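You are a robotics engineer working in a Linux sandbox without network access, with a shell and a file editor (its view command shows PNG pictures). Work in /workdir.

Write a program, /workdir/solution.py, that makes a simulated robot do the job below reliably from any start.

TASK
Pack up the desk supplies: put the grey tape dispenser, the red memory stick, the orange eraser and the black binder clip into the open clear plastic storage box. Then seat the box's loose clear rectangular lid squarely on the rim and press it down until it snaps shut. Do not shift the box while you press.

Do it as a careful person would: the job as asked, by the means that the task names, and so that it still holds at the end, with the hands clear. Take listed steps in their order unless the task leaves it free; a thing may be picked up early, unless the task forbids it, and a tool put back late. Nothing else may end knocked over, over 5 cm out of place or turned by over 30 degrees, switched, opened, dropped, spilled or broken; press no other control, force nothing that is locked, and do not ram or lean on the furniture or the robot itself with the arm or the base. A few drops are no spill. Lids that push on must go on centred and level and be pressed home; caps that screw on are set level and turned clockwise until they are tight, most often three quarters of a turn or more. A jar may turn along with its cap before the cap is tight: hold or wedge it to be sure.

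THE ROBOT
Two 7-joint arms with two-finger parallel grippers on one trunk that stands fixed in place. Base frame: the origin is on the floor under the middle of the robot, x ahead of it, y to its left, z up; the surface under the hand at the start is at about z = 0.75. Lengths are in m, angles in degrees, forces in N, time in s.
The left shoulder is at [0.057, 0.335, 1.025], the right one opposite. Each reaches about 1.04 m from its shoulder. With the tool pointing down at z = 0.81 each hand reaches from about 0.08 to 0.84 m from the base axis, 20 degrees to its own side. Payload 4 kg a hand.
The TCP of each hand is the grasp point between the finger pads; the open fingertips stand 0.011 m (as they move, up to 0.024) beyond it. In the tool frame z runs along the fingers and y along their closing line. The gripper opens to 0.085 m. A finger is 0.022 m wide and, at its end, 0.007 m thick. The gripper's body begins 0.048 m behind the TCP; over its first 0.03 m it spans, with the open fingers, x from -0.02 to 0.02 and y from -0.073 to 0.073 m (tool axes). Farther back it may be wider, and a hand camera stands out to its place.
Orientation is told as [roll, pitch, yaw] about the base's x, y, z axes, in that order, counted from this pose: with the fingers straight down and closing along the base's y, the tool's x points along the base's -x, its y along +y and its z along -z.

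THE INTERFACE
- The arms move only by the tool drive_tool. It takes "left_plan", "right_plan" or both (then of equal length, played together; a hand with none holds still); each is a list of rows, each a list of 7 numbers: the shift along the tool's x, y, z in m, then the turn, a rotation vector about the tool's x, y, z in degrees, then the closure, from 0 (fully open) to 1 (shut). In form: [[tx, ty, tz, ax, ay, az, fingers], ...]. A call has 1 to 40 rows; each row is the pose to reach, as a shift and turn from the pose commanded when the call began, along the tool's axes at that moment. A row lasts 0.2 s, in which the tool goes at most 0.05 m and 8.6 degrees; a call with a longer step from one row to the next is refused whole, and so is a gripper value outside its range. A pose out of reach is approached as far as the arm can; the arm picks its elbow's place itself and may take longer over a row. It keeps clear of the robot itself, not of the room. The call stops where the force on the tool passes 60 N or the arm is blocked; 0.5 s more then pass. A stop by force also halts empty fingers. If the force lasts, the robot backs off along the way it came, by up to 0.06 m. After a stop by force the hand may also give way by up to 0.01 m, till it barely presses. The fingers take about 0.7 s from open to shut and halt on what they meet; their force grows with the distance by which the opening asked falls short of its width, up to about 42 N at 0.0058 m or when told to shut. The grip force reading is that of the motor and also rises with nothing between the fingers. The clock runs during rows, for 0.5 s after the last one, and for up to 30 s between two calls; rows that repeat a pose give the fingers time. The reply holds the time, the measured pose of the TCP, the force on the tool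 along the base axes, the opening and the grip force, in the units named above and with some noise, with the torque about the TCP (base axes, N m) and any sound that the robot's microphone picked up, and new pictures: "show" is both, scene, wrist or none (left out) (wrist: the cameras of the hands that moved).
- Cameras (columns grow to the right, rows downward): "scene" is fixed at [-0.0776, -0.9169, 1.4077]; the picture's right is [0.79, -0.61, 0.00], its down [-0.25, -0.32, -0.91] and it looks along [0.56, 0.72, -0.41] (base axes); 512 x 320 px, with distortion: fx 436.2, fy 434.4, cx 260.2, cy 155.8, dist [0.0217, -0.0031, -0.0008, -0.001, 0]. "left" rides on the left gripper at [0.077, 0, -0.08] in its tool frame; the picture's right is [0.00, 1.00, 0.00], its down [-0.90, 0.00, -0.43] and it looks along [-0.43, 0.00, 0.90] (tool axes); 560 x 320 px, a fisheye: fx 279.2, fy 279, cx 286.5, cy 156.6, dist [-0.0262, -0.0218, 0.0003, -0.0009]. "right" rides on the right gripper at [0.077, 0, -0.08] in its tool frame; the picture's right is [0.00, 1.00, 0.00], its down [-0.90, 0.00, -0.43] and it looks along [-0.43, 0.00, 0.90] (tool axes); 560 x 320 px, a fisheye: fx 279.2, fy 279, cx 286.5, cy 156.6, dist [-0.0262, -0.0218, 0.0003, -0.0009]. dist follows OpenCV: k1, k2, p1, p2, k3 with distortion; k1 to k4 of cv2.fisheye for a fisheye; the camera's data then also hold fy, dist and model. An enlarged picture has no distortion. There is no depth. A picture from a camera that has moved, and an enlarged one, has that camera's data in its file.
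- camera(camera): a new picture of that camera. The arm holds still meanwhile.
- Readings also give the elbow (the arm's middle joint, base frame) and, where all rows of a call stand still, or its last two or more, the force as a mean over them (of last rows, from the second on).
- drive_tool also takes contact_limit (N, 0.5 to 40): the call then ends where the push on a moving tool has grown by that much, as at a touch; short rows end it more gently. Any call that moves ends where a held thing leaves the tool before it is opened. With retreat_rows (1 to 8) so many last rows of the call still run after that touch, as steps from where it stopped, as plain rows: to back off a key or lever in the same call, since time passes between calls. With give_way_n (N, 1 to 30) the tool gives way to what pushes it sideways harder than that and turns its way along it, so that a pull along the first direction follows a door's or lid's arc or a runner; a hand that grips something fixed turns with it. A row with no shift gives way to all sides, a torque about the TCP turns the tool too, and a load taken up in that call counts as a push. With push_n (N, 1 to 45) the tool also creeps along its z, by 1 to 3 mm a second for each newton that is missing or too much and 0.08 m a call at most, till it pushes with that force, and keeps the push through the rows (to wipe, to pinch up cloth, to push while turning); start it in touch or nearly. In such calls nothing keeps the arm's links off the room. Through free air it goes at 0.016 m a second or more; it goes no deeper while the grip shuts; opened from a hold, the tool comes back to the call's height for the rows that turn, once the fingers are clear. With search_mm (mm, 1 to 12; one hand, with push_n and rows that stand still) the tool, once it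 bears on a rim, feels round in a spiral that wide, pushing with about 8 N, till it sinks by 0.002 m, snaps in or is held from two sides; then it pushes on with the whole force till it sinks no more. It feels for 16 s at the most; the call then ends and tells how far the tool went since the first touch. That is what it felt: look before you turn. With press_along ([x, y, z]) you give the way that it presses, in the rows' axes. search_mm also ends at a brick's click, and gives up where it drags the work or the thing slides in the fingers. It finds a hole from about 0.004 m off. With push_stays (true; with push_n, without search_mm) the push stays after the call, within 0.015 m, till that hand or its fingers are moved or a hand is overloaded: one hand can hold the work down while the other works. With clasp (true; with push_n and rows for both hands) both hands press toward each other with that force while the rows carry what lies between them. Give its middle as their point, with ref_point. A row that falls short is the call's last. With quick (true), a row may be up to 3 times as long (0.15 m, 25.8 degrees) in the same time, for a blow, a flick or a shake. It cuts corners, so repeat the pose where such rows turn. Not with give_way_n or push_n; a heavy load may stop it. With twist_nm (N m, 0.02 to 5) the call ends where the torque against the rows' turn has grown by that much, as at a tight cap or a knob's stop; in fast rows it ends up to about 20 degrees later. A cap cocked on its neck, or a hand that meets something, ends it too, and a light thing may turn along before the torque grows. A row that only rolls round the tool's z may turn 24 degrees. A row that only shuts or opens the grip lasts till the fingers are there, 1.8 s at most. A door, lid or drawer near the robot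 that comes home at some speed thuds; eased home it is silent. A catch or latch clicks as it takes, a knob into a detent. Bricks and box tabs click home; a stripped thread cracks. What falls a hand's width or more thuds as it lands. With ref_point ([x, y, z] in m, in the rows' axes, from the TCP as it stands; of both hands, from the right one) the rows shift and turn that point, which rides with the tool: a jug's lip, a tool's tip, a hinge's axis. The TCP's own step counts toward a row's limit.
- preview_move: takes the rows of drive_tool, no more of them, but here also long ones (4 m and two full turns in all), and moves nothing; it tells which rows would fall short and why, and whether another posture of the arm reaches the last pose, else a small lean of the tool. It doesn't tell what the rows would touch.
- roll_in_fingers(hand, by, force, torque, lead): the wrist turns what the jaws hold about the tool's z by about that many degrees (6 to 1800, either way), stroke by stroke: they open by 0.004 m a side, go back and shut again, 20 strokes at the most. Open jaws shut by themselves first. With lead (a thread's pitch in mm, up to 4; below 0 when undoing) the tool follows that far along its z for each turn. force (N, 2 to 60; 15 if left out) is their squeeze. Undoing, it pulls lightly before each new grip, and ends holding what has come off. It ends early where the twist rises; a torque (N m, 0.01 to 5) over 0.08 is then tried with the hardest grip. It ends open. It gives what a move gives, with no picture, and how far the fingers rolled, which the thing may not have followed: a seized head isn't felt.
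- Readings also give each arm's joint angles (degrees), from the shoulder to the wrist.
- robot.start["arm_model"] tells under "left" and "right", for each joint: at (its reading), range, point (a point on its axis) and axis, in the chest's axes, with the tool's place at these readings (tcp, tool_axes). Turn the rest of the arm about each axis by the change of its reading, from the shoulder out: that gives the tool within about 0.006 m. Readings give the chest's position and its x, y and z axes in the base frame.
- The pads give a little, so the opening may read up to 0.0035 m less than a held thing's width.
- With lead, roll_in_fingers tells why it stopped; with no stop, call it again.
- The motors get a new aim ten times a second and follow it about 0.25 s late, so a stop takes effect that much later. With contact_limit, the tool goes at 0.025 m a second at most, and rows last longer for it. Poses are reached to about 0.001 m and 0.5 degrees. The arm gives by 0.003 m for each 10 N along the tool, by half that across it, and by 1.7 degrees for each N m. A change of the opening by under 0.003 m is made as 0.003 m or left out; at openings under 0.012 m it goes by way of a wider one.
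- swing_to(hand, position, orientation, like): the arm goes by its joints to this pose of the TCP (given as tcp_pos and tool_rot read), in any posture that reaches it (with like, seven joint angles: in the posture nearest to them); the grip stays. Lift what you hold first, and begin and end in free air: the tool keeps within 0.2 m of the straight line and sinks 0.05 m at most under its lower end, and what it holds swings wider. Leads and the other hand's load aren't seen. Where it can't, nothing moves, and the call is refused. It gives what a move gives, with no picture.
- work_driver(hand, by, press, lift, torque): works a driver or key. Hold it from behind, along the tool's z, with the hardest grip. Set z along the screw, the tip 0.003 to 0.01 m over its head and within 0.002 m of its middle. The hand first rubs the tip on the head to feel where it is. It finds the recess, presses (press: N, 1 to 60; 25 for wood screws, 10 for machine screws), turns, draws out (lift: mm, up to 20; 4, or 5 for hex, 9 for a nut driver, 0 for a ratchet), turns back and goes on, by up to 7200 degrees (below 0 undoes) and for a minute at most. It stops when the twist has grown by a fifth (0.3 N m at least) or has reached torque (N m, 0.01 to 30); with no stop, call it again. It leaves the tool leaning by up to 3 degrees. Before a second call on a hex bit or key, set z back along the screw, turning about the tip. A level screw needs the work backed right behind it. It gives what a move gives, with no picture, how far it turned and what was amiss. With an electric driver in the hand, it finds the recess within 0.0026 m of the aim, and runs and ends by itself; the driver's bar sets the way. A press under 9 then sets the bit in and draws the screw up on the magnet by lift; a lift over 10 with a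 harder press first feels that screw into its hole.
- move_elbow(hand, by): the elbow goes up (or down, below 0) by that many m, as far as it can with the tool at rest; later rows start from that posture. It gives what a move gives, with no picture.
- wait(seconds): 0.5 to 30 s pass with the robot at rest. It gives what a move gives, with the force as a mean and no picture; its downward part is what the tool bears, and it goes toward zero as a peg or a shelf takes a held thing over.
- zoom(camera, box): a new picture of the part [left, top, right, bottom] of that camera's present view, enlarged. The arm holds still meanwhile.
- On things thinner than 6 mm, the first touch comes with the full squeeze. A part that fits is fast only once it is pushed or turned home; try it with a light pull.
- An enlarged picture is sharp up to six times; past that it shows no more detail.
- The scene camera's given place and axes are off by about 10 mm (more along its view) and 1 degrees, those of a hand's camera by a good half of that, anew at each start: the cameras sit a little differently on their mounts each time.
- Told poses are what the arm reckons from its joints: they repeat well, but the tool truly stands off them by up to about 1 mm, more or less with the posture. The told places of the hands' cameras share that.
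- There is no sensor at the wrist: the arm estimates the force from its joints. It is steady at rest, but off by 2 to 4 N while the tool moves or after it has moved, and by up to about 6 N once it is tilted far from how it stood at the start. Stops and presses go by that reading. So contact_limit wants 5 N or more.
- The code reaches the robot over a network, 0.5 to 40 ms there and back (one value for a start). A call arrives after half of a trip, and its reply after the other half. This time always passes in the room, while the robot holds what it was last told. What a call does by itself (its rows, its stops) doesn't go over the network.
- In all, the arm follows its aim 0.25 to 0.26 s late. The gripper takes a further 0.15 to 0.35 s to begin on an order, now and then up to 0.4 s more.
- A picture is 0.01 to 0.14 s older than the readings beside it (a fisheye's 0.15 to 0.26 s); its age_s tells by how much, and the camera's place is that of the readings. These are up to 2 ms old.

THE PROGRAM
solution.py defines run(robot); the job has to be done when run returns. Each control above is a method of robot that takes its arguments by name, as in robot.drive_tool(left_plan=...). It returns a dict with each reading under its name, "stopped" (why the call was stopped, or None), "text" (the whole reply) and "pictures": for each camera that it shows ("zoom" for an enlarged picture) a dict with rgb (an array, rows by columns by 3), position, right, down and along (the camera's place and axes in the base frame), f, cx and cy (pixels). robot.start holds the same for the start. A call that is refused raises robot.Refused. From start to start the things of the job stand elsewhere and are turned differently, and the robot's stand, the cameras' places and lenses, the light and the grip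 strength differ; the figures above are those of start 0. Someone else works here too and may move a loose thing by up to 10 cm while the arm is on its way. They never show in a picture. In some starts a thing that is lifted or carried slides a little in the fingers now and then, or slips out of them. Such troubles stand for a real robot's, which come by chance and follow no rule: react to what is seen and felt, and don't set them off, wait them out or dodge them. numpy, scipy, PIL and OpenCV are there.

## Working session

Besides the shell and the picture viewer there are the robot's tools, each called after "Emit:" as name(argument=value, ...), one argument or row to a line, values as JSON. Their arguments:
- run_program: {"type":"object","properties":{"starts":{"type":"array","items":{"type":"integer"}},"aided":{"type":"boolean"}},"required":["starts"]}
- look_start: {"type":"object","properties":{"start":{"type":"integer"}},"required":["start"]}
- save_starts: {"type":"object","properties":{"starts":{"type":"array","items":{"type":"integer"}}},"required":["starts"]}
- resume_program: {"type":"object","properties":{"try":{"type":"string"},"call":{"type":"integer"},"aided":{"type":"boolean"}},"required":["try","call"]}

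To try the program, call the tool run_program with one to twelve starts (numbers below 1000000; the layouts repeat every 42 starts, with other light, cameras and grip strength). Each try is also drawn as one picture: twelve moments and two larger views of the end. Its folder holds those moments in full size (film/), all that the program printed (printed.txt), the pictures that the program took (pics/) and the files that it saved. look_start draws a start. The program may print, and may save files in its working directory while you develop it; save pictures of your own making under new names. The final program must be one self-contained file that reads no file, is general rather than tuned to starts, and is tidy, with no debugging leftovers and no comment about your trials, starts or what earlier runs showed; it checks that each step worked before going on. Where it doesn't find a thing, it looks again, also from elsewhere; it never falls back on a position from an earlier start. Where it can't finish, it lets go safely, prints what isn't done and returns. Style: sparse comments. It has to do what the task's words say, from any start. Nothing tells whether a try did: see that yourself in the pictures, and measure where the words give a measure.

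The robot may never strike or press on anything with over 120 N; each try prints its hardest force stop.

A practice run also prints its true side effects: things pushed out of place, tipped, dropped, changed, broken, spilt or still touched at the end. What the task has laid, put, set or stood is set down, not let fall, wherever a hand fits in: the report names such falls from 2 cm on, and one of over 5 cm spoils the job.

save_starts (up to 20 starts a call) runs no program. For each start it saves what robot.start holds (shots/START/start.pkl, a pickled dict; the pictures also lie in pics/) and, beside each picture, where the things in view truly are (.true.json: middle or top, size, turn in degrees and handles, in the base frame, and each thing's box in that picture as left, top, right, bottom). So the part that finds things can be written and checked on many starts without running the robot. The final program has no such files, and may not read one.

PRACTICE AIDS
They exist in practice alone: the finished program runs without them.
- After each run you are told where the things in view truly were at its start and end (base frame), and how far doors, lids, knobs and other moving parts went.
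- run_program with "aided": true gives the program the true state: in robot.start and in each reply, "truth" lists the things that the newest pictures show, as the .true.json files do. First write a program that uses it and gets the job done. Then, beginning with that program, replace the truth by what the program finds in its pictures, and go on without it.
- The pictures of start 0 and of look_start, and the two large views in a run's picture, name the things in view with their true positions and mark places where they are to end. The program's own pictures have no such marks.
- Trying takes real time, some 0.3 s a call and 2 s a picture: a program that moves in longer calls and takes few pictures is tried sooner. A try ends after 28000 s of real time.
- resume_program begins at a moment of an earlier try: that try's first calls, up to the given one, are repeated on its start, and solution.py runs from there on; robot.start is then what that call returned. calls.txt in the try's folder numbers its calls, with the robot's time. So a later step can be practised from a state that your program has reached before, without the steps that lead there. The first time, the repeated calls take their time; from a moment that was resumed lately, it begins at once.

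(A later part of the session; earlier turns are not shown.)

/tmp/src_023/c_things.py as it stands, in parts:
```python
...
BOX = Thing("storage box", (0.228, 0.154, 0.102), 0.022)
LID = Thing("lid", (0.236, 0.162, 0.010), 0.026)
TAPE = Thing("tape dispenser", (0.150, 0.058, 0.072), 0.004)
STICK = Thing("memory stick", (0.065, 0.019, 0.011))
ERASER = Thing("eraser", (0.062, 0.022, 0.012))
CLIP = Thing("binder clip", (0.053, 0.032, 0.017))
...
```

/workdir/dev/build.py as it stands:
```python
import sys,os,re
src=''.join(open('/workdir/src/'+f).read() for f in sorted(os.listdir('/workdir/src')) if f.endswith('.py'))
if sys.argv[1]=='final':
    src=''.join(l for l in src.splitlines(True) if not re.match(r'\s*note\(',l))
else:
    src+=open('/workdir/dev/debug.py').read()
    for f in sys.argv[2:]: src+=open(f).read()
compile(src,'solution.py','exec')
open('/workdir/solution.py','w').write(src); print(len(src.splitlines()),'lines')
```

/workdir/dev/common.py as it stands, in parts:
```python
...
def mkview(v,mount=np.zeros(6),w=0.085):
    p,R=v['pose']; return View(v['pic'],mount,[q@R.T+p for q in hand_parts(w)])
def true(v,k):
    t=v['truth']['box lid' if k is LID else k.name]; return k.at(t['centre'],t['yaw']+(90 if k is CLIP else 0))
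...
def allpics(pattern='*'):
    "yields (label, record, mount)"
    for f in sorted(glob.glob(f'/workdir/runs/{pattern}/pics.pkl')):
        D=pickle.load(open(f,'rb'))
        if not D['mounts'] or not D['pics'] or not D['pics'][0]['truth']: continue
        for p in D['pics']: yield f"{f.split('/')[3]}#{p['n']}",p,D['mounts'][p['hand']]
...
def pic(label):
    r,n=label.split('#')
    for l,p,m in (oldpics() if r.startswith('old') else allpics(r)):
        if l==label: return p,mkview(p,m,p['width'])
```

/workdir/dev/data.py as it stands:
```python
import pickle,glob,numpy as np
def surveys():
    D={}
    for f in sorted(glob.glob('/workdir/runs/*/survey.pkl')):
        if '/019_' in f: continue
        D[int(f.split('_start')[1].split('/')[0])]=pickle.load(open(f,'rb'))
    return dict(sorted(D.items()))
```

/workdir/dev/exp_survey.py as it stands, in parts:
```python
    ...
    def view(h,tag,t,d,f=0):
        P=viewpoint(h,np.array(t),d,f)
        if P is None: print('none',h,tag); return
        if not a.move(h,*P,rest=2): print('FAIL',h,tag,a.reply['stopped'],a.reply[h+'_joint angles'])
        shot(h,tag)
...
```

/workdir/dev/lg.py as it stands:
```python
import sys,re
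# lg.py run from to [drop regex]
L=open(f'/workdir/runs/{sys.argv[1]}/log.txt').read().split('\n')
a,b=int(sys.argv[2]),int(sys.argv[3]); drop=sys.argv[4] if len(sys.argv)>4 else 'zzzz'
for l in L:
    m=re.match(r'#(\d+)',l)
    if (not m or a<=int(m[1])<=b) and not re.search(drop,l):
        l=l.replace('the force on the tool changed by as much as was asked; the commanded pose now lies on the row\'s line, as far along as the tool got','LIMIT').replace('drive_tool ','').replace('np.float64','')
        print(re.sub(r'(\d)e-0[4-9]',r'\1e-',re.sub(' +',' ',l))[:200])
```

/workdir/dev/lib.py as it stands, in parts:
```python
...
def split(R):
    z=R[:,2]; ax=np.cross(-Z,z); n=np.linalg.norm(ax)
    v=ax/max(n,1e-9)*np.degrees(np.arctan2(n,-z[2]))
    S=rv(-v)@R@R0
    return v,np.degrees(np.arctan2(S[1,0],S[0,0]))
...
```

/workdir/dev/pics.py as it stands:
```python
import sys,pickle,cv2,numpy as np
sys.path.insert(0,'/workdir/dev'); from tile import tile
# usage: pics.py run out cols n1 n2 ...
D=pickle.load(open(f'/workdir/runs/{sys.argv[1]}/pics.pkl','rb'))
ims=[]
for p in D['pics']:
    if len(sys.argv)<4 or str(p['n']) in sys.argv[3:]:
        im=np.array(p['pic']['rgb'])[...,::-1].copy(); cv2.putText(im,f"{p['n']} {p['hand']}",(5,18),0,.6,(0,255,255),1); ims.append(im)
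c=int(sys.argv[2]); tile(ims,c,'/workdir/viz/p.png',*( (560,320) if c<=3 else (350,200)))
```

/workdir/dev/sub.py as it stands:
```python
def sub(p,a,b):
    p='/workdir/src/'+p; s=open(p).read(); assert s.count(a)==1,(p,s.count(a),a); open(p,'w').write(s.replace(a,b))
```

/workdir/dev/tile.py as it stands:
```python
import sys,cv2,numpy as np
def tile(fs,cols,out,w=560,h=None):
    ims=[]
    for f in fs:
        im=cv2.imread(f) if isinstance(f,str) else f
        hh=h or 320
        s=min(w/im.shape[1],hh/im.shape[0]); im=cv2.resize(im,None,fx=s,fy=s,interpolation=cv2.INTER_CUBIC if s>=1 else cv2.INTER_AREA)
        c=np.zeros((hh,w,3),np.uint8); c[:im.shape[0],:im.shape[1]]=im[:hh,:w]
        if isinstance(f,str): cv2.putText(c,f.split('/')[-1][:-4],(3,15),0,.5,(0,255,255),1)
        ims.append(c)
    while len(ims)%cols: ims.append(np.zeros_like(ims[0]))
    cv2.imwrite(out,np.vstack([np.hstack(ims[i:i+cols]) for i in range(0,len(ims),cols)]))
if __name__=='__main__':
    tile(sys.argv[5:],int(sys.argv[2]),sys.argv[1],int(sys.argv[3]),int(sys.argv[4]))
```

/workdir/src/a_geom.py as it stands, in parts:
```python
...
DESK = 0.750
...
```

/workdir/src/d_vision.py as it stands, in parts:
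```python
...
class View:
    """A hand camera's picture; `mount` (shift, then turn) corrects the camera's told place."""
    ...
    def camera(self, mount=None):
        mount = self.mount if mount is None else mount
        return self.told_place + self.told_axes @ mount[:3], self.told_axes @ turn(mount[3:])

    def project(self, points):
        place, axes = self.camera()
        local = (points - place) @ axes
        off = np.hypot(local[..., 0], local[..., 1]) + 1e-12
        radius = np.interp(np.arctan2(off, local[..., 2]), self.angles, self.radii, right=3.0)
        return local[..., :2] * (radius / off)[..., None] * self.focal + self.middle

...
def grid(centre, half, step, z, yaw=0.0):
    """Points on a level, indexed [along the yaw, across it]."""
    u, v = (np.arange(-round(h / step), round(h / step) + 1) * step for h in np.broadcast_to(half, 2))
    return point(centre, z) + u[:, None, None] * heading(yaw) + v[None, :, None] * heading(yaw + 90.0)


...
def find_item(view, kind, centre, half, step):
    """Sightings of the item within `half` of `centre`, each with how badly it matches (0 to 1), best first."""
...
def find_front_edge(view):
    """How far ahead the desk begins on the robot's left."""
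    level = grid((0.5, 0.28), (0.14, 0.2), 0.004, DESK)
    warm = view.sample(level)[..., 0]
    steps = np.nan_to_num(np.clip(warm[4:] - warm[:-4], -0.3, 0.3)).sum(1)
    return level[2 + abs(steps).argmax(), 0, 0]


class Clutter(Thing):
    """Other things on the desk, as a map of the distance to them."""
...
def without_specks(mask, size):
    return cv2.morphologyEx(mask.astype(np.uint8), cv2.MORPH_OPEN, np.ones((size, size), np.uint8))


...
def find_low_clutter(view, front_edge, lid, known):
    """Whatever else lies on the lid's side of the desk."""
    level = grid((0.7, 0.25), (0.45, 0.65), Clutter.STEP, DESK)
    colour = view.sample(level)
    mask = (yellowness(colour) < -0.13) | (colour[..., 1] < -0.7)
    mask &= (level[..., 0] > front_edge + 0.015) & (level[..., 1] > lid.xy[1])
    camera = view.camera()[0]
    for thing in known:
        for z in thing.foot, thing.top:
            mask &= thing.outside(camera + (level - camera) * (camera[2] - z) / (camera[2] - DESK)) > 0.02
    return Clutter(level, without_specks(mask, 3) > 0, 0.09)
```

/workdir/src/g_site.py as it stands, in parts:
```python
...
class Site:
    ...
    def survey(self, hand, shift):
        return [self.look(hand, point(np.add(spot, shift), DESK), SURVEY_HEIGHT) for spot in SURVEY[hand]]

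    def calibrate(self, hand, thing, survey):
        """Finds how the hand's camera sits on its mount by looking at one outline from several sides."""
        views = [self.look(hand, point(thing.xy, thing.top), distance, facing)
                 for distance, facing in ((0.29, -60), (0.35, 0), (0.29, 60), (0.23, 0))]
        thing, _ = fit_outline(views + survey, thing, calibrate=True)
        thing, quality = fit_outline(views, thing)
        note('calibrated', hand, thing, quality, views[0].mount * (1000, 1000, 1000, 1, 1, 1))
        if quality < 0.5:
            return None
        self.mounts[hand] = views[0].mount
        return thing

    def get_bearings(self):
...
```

```bash
cd /workdir; python dev/lg.py 036_start19 20 28 | cut -c1-150;  python dev/lg.py 036_start19 105 124 'moved\?|pre-gr|eased' | cut -c1-150;python dev/lg.py 036_start18 20 28 | cut -c1-150; python dev/pics.py 036_start19 2 4 6 109 113
```

```text
#27 t53 calibrated right <storag 0.801,-0.068,130 err 0.3,-0.3,-0.3> 0.8302 [-2.61 -0.75 3.21 0.261 0.788 -0.397]
#27 t53 survey 1 <tape d 0.699,-0.395,21 err -1.5,-0.4,2.0>
#27 t53 survey 1 <memory 0.558,0.313,-132 err -1.1,-0.1,0.6>
#27 t53 survey 1 <eraser 0.504,-0.064,49 err -1.5,-1.8,7.8>
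#27 t53 survey 1 <binder 0.810,0.468,9 err 250.9,31.8,-37.2>
#27 t53 front edge 0.4880

#106 t252 close look eraser <eraser 0.819,-0.059,-140 err 0.8,-0.9,0.4> 0.0400
#106 t252 follow box <storag 0.789,-0.070,131 err 0.7,-1.3,-0.1> 0.6321
#109 t259 close look binder clip
#113 t264 close look binder clip
#117 t269 close look binder clip
#123 t277 close look binder clip <binder 0.560,0.439,46 err 1.5,2.7,-0.1> 0.0638
#123 t277 plan binder clip left 0 0.0047 0.0036 [0.02 -1.64 0.12 -0.02 0.35 0.08 -0.17 68.7 -8.27 -18.6 0.77 -0.01]

#27 t52 calibrated right <storag 0.738,-0.056,155 err -0.2,-0.7,-0.2> 0.8561 [-0.645 -0.971 0.201 -0.119 0.312 0.0806]
#27 t52 survey 0
#27 t52 survey 1 <memory 0.557,0.279,128 err 0.1,-1.0,-0.2>
#27 t52 survey 1 <eraser 0.513,-0.124,-70 err -0.6,-4.9,-8.4>
#27 t52 survey 3 <binder 0.530,0.155,98 err -1.8,-9.7,2.2>
#27 t52 front edge 0.4880
```

View /workdir/viz/p.png

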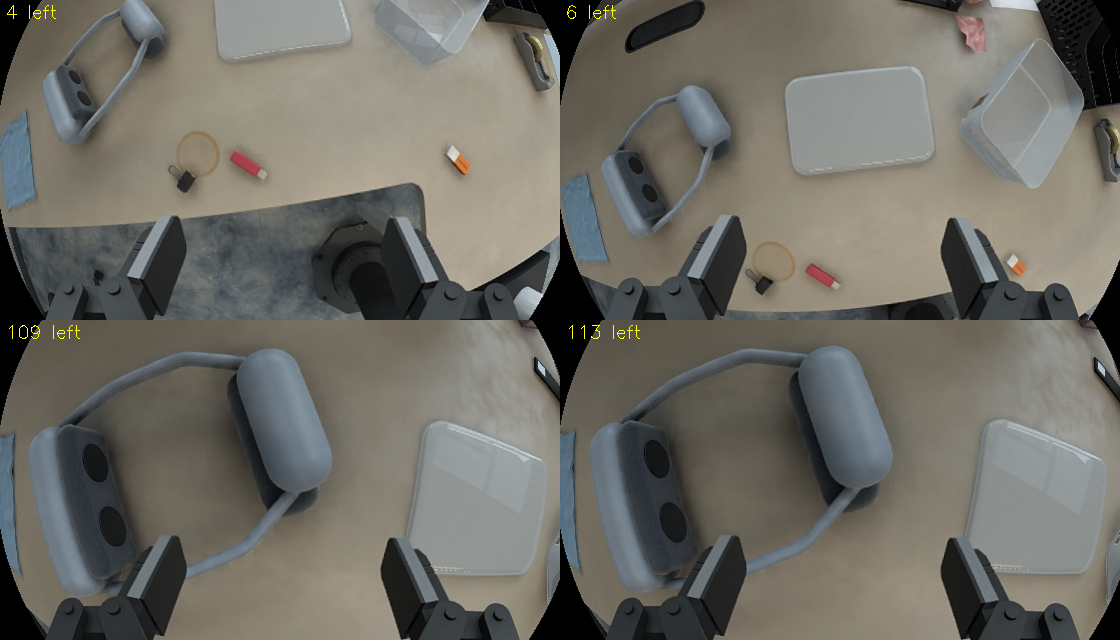

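```bash
cd /workdir; cat dev/t_surv.py; cat > dev/t_surv2.py <<'E'
exec(open('/workdir/dev/common.py').read())
import itertools
kinds=[k for k in (CLIP,ERASER,STICK,TAPE) if k.name[0] in sys.argv[1]]
G={}
for lab,p,m in allpics(sys.argv[2]):
    r=lab.split('#')[0]
    if p['n']<=28 and p['pic']['position'][2]>1.17: G.setdefault(r,[]).append((lab,p,m))
for r,L in G.items():
    for k in kinds:
        if k.name not in L[-1][1]['truth']: continue
        T=true(L[-1][1],k); good=[];bad=[]
        for lab,p,m in L:
            v=mkview(p,m,p['width'])
            for I,b in find_item(v,k,v.camera()[0],(0.3,0.42),0.002):
                (good if np.linalg.norm(I.xy-T.xy)<0.04 else bad).append((round(float(b),2),lab.split('#')[1]))
        g,b=min(good,default=(1,'')),min(bad,default=(1,''))
        print(r,k.name[:4],len(L),T.xy,'true',g,'false',b,'!!!' if g[0]>=b[0] else '')
E
OMP_NUM_THREADS=1 python dev/t_surv2.py b '03[56]*'
```

```text
exec(open('/workdir/dev/common.py').read())
import itertools
src=itertools.chain(oldpics(),allpics()) if len(sys.argv)<3 else allpics(sys.argv[2])
kinds=[k for k in (CLIP,ERASER,STICK,TAPE) if k.name[0] in sys.argv[1]]
R={k.name:[] for k in kinds}; F={k.name:[] for k in kinds}
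for lab,p,m in src:
    cam=np.array(p['pic']['position'])
    if cam[2]<1.17 or p['width']<0.08: continue
    v=mkview(p,m,p['width'])
    for k in kinds:
        if k.name not in p['truth']: continue
        T=true(p,k); f=find_item(v,k,cam,(0.3,0.42),0.002)
        F[k.name]+=[(round(float(b),2),lab,I.xy.round(2)) for I,b in f if np.linalg.norm(I.xy-T.xy)>0.05][:1]
        good=[b for I,b in f if np.linalg.norm(I.xy-T.xy)<=0.05]
        vis=not np.isnan(v.sample(grid(T.xy,T.size[:2]/2+0.003,0.004,T.top,T.yaw))).any() and (abs(T.xy-cam[:2])<(0.25,0.3)).all()
        if vis and p['truth'][k.name]['centre'][2]<0.8:
            if not good: print('MISS',k.name,lab,(T.xy-cam[:2]).round(2))
            else: R[k.name].append(good[0])
for k,r in R.items(): print(k,len(r),np.percentile(r,(50,90,100)).round(2),len(F[k]),sorted(F[k],key=lambda x:x[0])[:5])
035_start10 bind 5 [0.661 0.361] true (0.11, '4') false (0.75, '6') 
035_start11 bind 5 [0.695 0.333] true (0.15, '4') false (0.95, '6') 
035_start2 bind 5 [0.692 0.224] true (0.12, '4') false (1, '') 
035_start4 bind 5 [0.595 0.231] true (0.13, '4') false (0.51, '6') 
035_start5 bind 5 [0.64 0.13] true (0.05, '19') false (0.45, '23') 
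035_start6 bind 5 [0.567 0.488] true (0.16, '4') false (0.78, '6') 
035_start7 bind 5 [0.712 0.061] true (0.07, '4') false (0.82, '6') 
035_start9 bind 5 [0.738 0.314] true (0.13, '6') false (0.77, '4') 
036_start12 bind 5 [0.678 0.326] true (0.04, '4') false (0.84, '6') 
036_start13 bind 5 [0.653 0.177] true (0.18, '4') false (0.77, '6') 
036_start14 bind 5 [0.53  0.159] true (0.07, '4') false (0.85, '6') 
036_start15 bind 5 [0.648 0.378] true (0.07, '6') false (0.76, '17') 
036_start16 bind 5 [0.594 0.033] true (0.07, '4') false (0.63, '6') 
036_start17 bind 5 [0.634 0.378] true (0.04, '4') false (1, '') 
036_start18 bind 5 [0.532 0.165] true (0.16, '19') false (0.61, '6') 
036_start19 bind 5 [0.559 0.436] true (0.09, '4') false (0.88, '6') 
036_start20 bind 5 [0.575 0.313] true (0.17, '4') false (0.69, '6') 
```

```bash
cd /workdir; cat > /tmp/p2.py <<'E'
exec(open('/workdir/dev/common.py').read())
ims=[]
for lab,k in (('036_start19#4',CLIP),('036_start18#17',TAPE),('036_start18#19',TAPE)):
    p,v=pic(lab); v0=mkview(p); v0.mount=v.mount
    for w in v,v0:
        print(lab,[(I.xy.round(3),round(float(b),2)) for I,b in find_item(w,k,w.camera()[0],(0.3,0.42),0.002)][:3])
    im=np.array(p['pic']['rgb'])[...,::-1].copy(); im[np.isnan(v0.colour[...,0])]//=2; ims.append(im)
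tile(ims,2,'/workdir/viz/p.png',560,320)
E
python /tmp/p2.py
```

```text
036_start19#4 [(array([0.558, 0.435]), 0.09), (array([0.558, 0.435]), 0.1), (array([0.558, 0.435]), 0.1)]
036_start19#4 []
036_start18#17 [(array([ 0.519, -0.434]), 0.78)]
036_start18#17 []
036_start18#19 []
036_start18#19 []
```

View /workdir/viz/p.png

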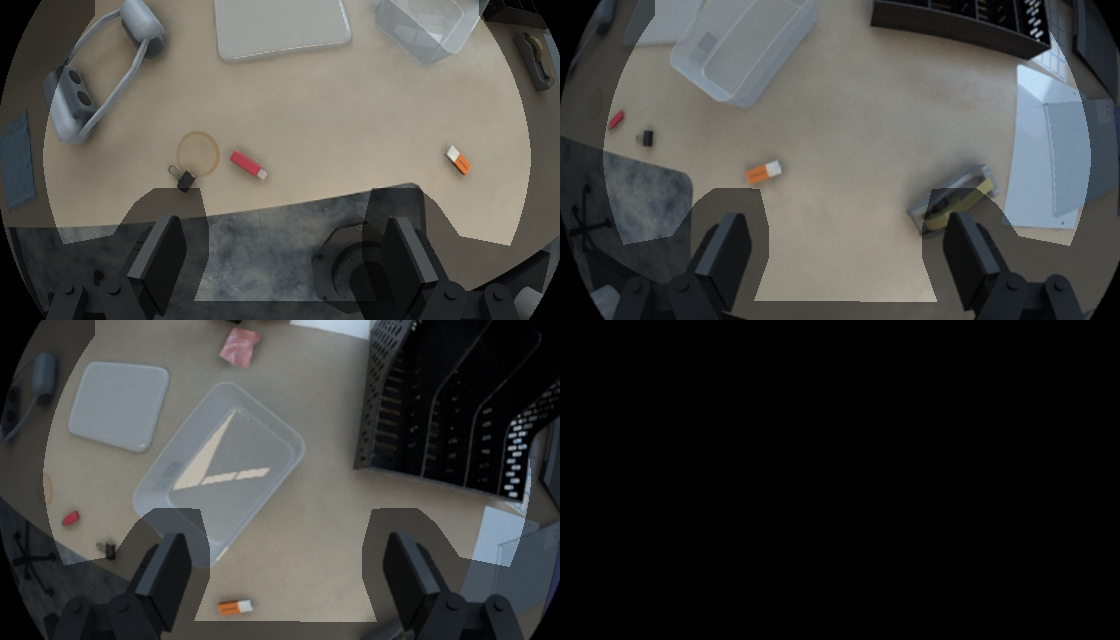

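```bash
cd /workdir; PYTHONPATH=dev python - <<'E'
from sub import sub
sub('g_site.py','''        self.mounts[hand] = views[0].mount
''','''        self.mounts[hand] = views[0].mount
        survey[:] = [View(view.picture, view.mount, view.hidden) for view in survey]
''')
sub('d_vision.py','''    return Clutter(level, without_specks(mask, 3) > 0, 0.09)''','''    patches = ndimage.label(without_specks(mask, 3))[0]
    larger_than_items = np.bincount(patches.ravel()) * Clutter.STEP ** 2 > 0.0018
    return Clutter(level, (patches > 0) & larger_than_items[patches], 0.09)''')
E
cat > /tmp/p3.py <<'E'
exec(open('/workdir/dev/common.py').read())
ims=[]
for lab,p,m in allpics('036*'):
    if p['n']==6:
        v=mkview(p,m); lid=true(p,LID); fe=find_front_edge(pic(lab.split('#')[0]+'#4')[1])
        c=find_low_clutter(v,fe,lid,[lid,true(p,BOX)])
        level = grid((0.7, 0.25), (0.45, 0.65), Clutter.STEP, DESK)
        im=np.array(p['pic']['rgb'])[...,::-1].copy()
        for q in v.project(level[c.distance<0]): cv2.circle(im,tuple(int(x) for x in q),0,(0,0,255))
        ims.append(im[:,:350])
tile(ims,3,'/workdir/viz/p.png',350,320)
E
python /tmp/p3.py
```

```text
(no output)
```

View /workdir/viz/p.png

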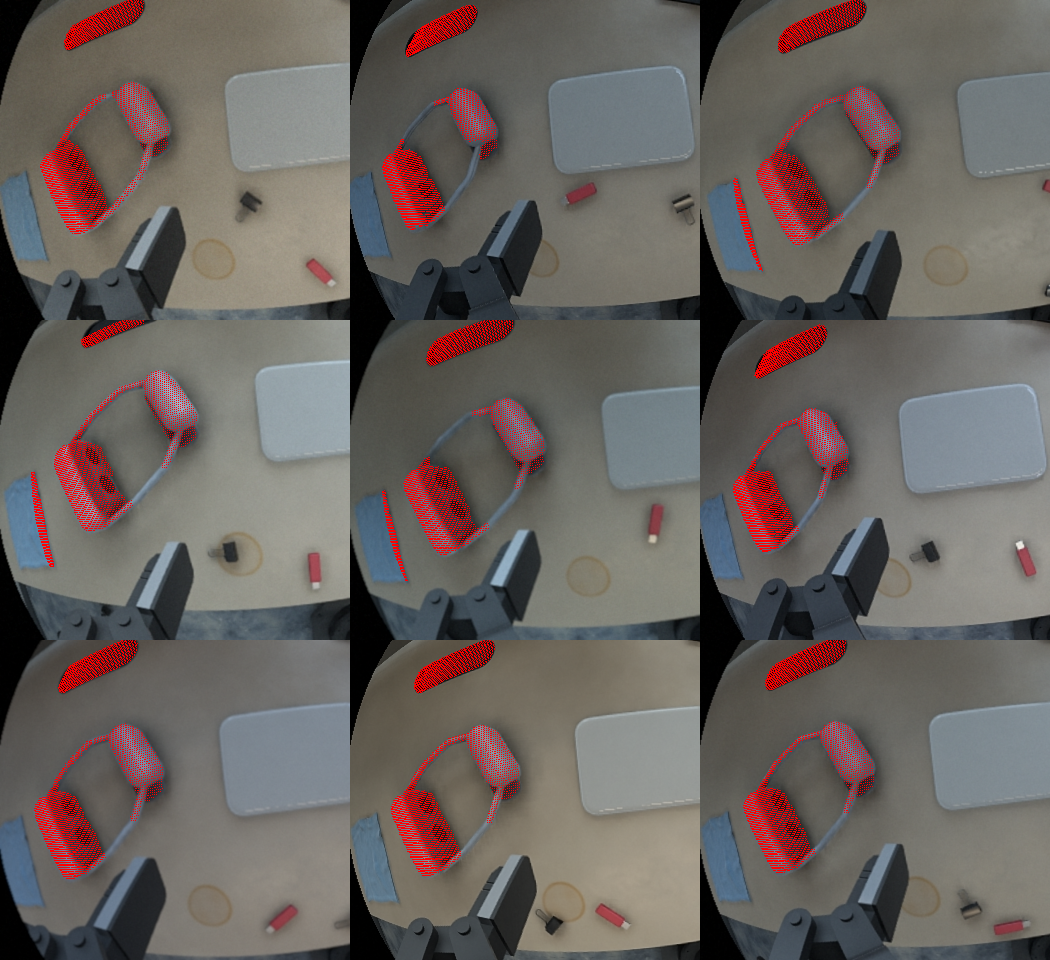

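```bash
cd /workdir; PYTHONPATH=dev python - <<'E'
from sub import sub
sub('d_vision.py','''ndimage.label(without_specks(mask, 3))[0]''','''ndimage.label(without_specks(mask, 2))[0]''')
E
sed -i "s/allpics('036\*')/allpics('03[56]*')/; s/tile(ims,3,'\/workdir\/viz\/p.png',350,320)/tile(ims,6,'\/workdir\/viz\/p.png',230,210)/" /tmp/p3.py; python /tmp/p3.py
```

```text
(no output)
```

View /workdir/viz/p.png

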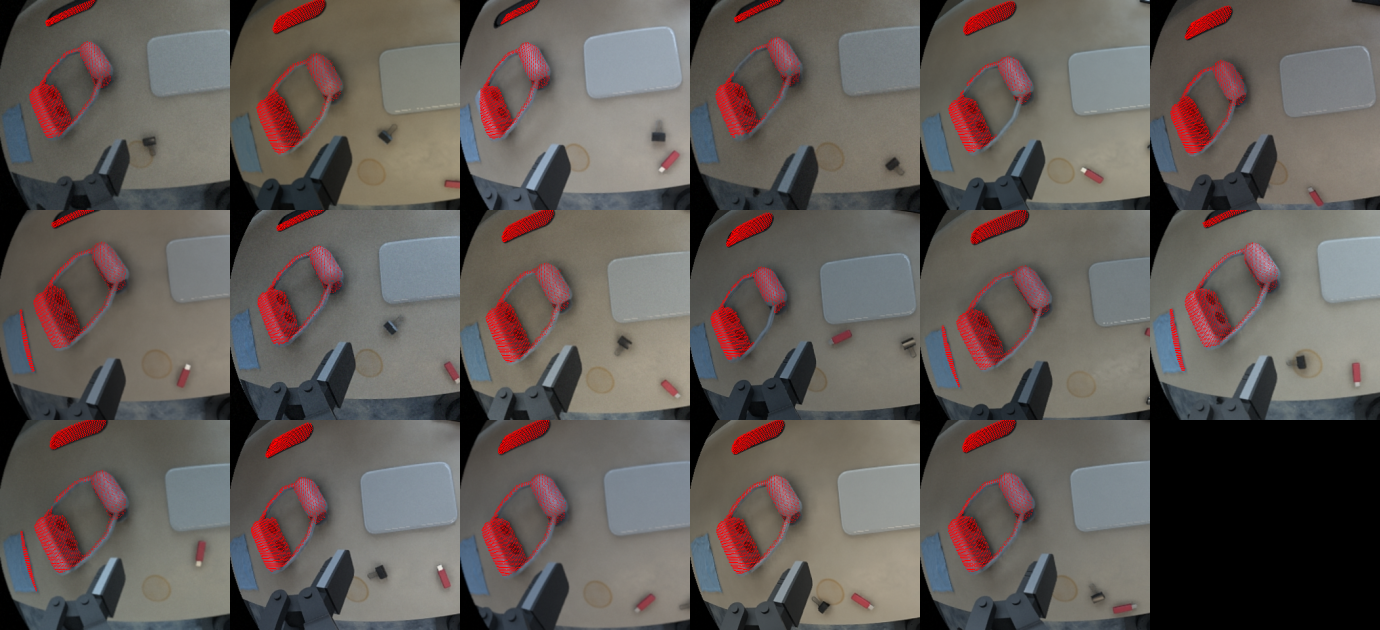

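```bash
cd /workdir; python dev/lg.py 036_start14 28 42 'moved\?|eased' | cut -c1-150; echo;  python dev/lg.py 036_start17 28 50 'moved\?|eased' | cut -c1-150; echo; python dev/lg.py 036_start15 28 145 'moved\?|eased|pre-gr|follow' | cut -c1-150
```

```text
#29 t58 close look tape dispenser <tape d 0.543,-0.511,-40 err 0.3,0.2,0.0> 0.0000
#29 t58 plan tape dispenser right 0 0.0139 0.0063 [0.34 4.27 -0.04 0 0.93 -0.1 0 -0.42 0.61 -2.09 0.74 -0.02]
#31 t60 pre-grasp <tape d 0.545,-0.511,-40 err 2.4,-0.4,0.0> 0.0000
#33 t62 TRUE tape dispenser [0.597, -0.509, 0.786] -37 tilt 0 [0.75, 0.822]
#33 t66 SAYS stopped in row 11 (right hand): LIMIT (r [0.543 -0.507 0.824] [-1.4 -0.2 -0.1] [-21 39 -3 95 4 41 -23])
#37 t71 close look tape dispenser <tape d 0.597,-0.507,-37 err -0.5,1.8,0.0> 0.0000
#39 t74 close look tape dispenser <tape d 0.597,-0.509,-37 err -0.3,0.4,0.0> 0.0000
#39 t74 plan tape dispenser right 0 0.0154 0.0063 [0.15 6.14 0.56 0 0.4 -0.1 -0 -0.39 0.16 -0.52 0.66 -0.01]
#41 t78 pre-grasp <tape d 0.600,-0.510,-37 err 2.9,-1.0,0.0> 0.0000


#29 t58 close look tape dispenser <tape d 0.497,-0.324,-38 err -1.1,-0.2,0.0> 0.0000
#29 t58 plan tape dispenser right 0 0.0172 0.0064 [0.25 0.09 -0.01 0 0.03 0.11 -0 -180 0.01 -0.09 0.06 -0.03]
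#31 t62 pre-grasp <tape d 0.500,-0.327,-38 err 2.1,-2.6,0.0> 0.0000
#33 t64 TRUE tape dispenser [0.447, -0.363, 0.786] -46 tilt 0 [0.75, 0.822]
#33 t69 SAYS stopped in row 11 (right hand): LIMIT (r [0.497 -0.324 0.814] [-1.8 -0.4 2.7] [0 35 -0 106 1 39 -40])
#37 t74 close look tape dispenser <tape d 0.446,-0.363,-46 err -1.3,-0.0,0.0> 0.0000
#39 t76 close look tape dispenser <tape d 0.445,-0.362,-46 err -1.5,1.1,0.0> 0.0000
#39 t76 plan tape dispenser right 0 0.0170 0.0064 [0.04 -2.35 0.01 0 0.13 0.11 0 -180 0.03 -0.03 0.99 -0]
#41 t81 pre-grasp <tape d 0.449,-0.366,-45 err 2.3,-2.8,1.0> 0.0000
#44 t90 gripped 0.0579 0.0580 <tape d 0.445,-0.362,-46 err -0.5,1.1,0.0>
#45 t90 TRUE tape dispenser [0.446, -0.363, 0.913] -46 tilt 0 [0.877, 0.949]
#46 t92 TRUE tape dispenser [0.555, 0.019, 0.905] -9 tilt 0 [0.868, 0.941]
#48 t95 TRUE tape dispenser [0.551, 0.019, 0.79] -9 tilt 0 [0.754, 0.826]
#48 t101 SAYS stopped in row 13 (right hand): LIMIT (r [0.549 0.0192 0.795] [-0.8 -0.2 -3.4] [31 55 -8 67 5 60 -47])
#48 t101 put 0.0071 0.0579 [-0.8 -0.2 -3.4] <tape d 0.549,0.020,-9 err -2.2,0.8,0.0>


#29 t59 close look tape dispenser <tape d 0.603,-0.473,145 err 0.6,-1.1,0.0> 0.0000
#29 t59 plan tape dispenser right 0 0.0076 0.0046 [0.53 14.8 0.13 0 0.85 -0.07 -0.06 180 -2.32 -9.33 0.6 -0.03]
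#34 t71 gripped 0.0581 0.0580 <tape d 0.603,-0.473,145 err 0.6,-1.1,0.0>
#35 t71 TRUE tape dispenser [0.578, -0.456, 0.913] 145 tilt 0 [0.877, 0.949]
#36 t72 TRUE tape dispenser [0.821, -0.173, 0.919] -112 tilt 10 [0.877, 0.961]
#38 t77 TRUE tape dispenser [0.841, -0.158, 0.796] -112 tilt 10 [0.754, 0.838]
#38 t82 put 0.0006 0.0581 [-0.2 -1.9 -4.6] <tape d 0.842,-0.158,-112 err 1.3,0.3,-0.0>
#39 t82 TRUE tape dispenser [0.846, -0.158, 0.79] -112 tilt 0 [0.754, 0.826]
#42 t88 close look tape dispenser <tape d 0.846,-0.158,-112 err -0.2,-0.4,0.0> 0.0000
#42 t88 room <tape d 0.846,-0.158,-112 err -0.2,-0.4,0.0> 0.0145 0.0374 right 0.0045 [0.23 -27.8 7.34 0.02 0.04 -0.09 0.24 -180 -4.73 -1.47 0.19 -0.01
#46 t104 gripped 0.0205 0.0190 <tape d 0.846,-0.158,-112 err -0.2,-0.4,0.0>
#47 t104 TRUE tape dispenser [0.847, -0.16, 0.793] -111 tilt 5 [0.754, 0.833]
#48 t105 TRUE tape dispenser [0.794, -0.145, 0.8] -112 tilt 7 [0.754, 0.846]
#49 t107 TRUE tape dispenser [0.796, -0.143, 0.794] -112 tilt 3 [0.754, 0.835]
#49 t107 TRUE storage box [0.84, -0.133, 0.801] -113 tilt 0 [0.75, 0.852]
#50 t108 TRUE tape dispenser [0.795, -0.144, 0.79] -113 tilt 0 [0.754, 0.826]
#53 t116 close look tape dispenser <tape d 0.793,-0.143,-113 err -1.7,0.9,0.0> 0.0000
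#55 t119 close look tape dispenser <tape d 0.796,-0.144,-112 err 0.8,0.2,1.0> 0.0000
#55 t119 room <tape d 0.796,-0.144,-112 err 0.8,0.2,1.0> 0.0369 0.0391 right 0.0027 [0.03 -30.1 -7.38 0.04 0.95 -0.1 0.25 -180 -3.95 -1.54 0.13 -0.01]
#58 t127 close look memory stick <memory 0.600,0.224,178 err 0.6,-1.6,0.1> 0.0550
#58 t127 plan memory stick left 0 -0.0373 -0.0050 [0.76 19.7 0.58 -0.02 0.57 -0.17 -0.18 100 -23.4 -14.6 0.23 -0.02]
#58 t127 aside left 0.0197 0.0151 [0.572 -0.0584] onward right 0.0160 0.0123
#63 t141 gripped 0.0186 0.0190 <memory 0.600,0.224,178 err 0.6,-0.6,0.1>
#65 t142 TRUE memory stick [0.598, 0.224, 0.883] 178 tilt 0 [0.878, 0.889]
#66 t144 TRUE memory stick [0.571, -0.058, 0.883] 180 tilt 0 [0.877, 0.888]
#67 t146 TRUE memory stick [0.572, -0.058, 0.757] -180 tilt 0 [0.752, 0.763]
#67 t152 put 0.0012 0.0186 [-1.4 0.1 -0.4] <memory 0.572,-0.058,180 err 0.2,-0.4,-0.0>
#72 t162 close look memory stick <memory 0.573,-0.059,-180 err -0.5,-1.9,0.3> 0.0652
#72 t162 plan memory stick right 0 0.0131 0.0118 [0.9 2.64 4.26 -0.02 0.48 0.33 -0.16 88.2 16.2 -26.7 0.18 -0.03]
#77 t174 gripped 0.0198 0.0190 <memory 0.573,-0.059,-180 err 0.5,0.1,0.3>
#79 t175 TRUE memory stick [0.57, -0.063, 0.883] 180 tilt 0 [0.878, 0.889]
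#80 t177 TRUE memory stick [0.881, -0.08, 0.894] 151 tilt 30 [0.876, 0.912]
#82 t179 TRUE memory stick [0.893, -0.074, 0.772] 151 tilt 30 [0.753, 0.79]
#82 t185 put 0.0006 0.0194 [-3.4 -1.4 3.2] <memory 0.893,-0.073,151 err -0.3,0.5,0.4>
#83 t185 TRUE memory stick [0.896, -0.073, 0.759] 150 tilt 0 [0.754, 0.765]
#86 t190 close look memory stick <memory 0.897,-0.073,151 err 0.7,-0.1,0.6> 0.0434
#88 t193 close look eraser <eraser 0.610,-0.231,-55 err -0.1,-1.4,0.1> 0.0707
#88 t193 plan eraser right 0 0.0121 0.0064 [0.36 14.7 -0.06 0 0.9 -0.02 -0.21 -89.4 13.9 -5.59 0.49 -0.01]
#93 t207 gripped 0.0220 0.0220 <eraser 0.610,-0.231,-55 err 0.9,-0.4,0.1>
#95 t208 TRUE eraser [0.592, -0.205, 0.882] -55 tilt 0 [0.876, 0.888]
#96 t209 TRUE eraser [0.845, -0.16, 0.887] -22 tilt 14 [0.878, 0.895]
#98 t212 TRUE eraser [0.866, -0.149, 0.764] -22 tilt 15 [0.755, 0.772]
#98 t217 put 0.0003 0.0220 [-0.7 -1.3 1.6] <eraser 0.868,-0.150,-22 err 1.6,-1.5,-0.0>
#99 t217 TRUE eraser [0.866, -0.148, 0.76] -23 tilt 0 [0.754, 0.766]
#102 t222 close look eraser <eraser 0.867,-0.148,-22 err 0.8,-0.2,0.6> 0.0269
#105 t228 close look binder clip <binder 0.649,0.378,93 err 0.7,0.5,0.5> 0.1350
#105 t228 plan binder clip left 0 -0.0236 -0.0015 [1 21.3 1.88 -0.02 0.56 0.1 -0.21 118 -19.6 -18.2 0.48 0]
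#105 t228 aside left 0.0184 0.0163 [0.579 -0.0457] onward right 0.0110 0.0078
#109 t238 TRUE binder clip [0.608, 0.458, 0.758] -16 tilt 0 [0.75, 0.767]
#110 t246 gripped 0.0000 0.0320 <binder 0.649,0.378,93 err 40.7,-79.5,18.5>
#114 t253 close look binder clip <binder 0.610,0.459,73 err 2.4,0.9,-0.6> 0.3214
#116 t256 close look binder clip <binder 0.610,0.460,74 err 1.8,2.0,-0.5> 0.1311
#116 t256 plan binder clip left 0 -0.0222 -0.0015 [0.81 11.3 -5.14 -0.02 0.38 0.11 -0.21 127 -28 -23 0.45 -0.02]
#116 t256 aside left 0.0184 0.0163 [0.591 -0.055] onward right 0.0129 0.0083
#121 t275 gripped 0.0319 0.0320 <binder 0.610,0.460,74 err 0.8,2.0,-0.5>
#123 t276 TRUE binder clip [0.609, 0.458, 0.886] -16 tilt 0 [0.877, 0.894]
#124 t278 TRUE binder clip [0.59, -0.055, 0.879] 90 tilt 2 [0.87, 0.889]
#125 t282 TRUE binder clip [0.593, -0.055, 0.759] 90 tilt 1 [0.75, 0.768]
#125 t287 put 0.0042 0.0319 [-0.7 0.8 4.3] <binder 0.591,-0.055,-180 err -2.5,0.0,0.0>
#130 t297 close look binder clip <binder 0.592,-0.055,178 err -2.2,-0.2,-2.4> 0.4526
#130 t297 plan binder clip right 0 0.0097 0.0065 [0.83 13.8 2.22 -0.02 0.38 0.18 -0.22 92.9 -3.5 -20.2 0.32 -0.01]
#135 t309 TRUE binder clip [0.593, -0.055, 0.758] 86 tilt 0 [0.75, 0.767]
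#135 t310 gripped 0.0323 0.0320 <binder 0.592,-0.055,178 err -1.2,-0.2,1.6>
#137 t311 TRUE binder clip [0.581, -0.056, 0.885] 86 tilt 0 [0.877, 0.894]
#138 t313 TRUE binder clip [0.862, -0.102, 0.896] 69 tilt 21 [0.878, 0.914]
#140 t315 TRUE binder clip [0.889, -0.107, 0.774] 69 tilt 20 [0.756, 0.791]
#140 t321 put 0.0015 0.0319 [-3.5 -1.8 0.7] <binder 0.887,-0.107,159 err -2.0,-0.4,0.4>
#141 t321 TRUE binder clip [0.888, -0.107, 0.762] 71 tilt 0 [0.754, 0.771]
#144 t327 close look binder clip <binder 0.886,-0.106,159 err -2.0,1.1,-1.8> 0.0202
```

```bash
cd /workdir; python dev/build.py dev
```

```text
1639 lines
```

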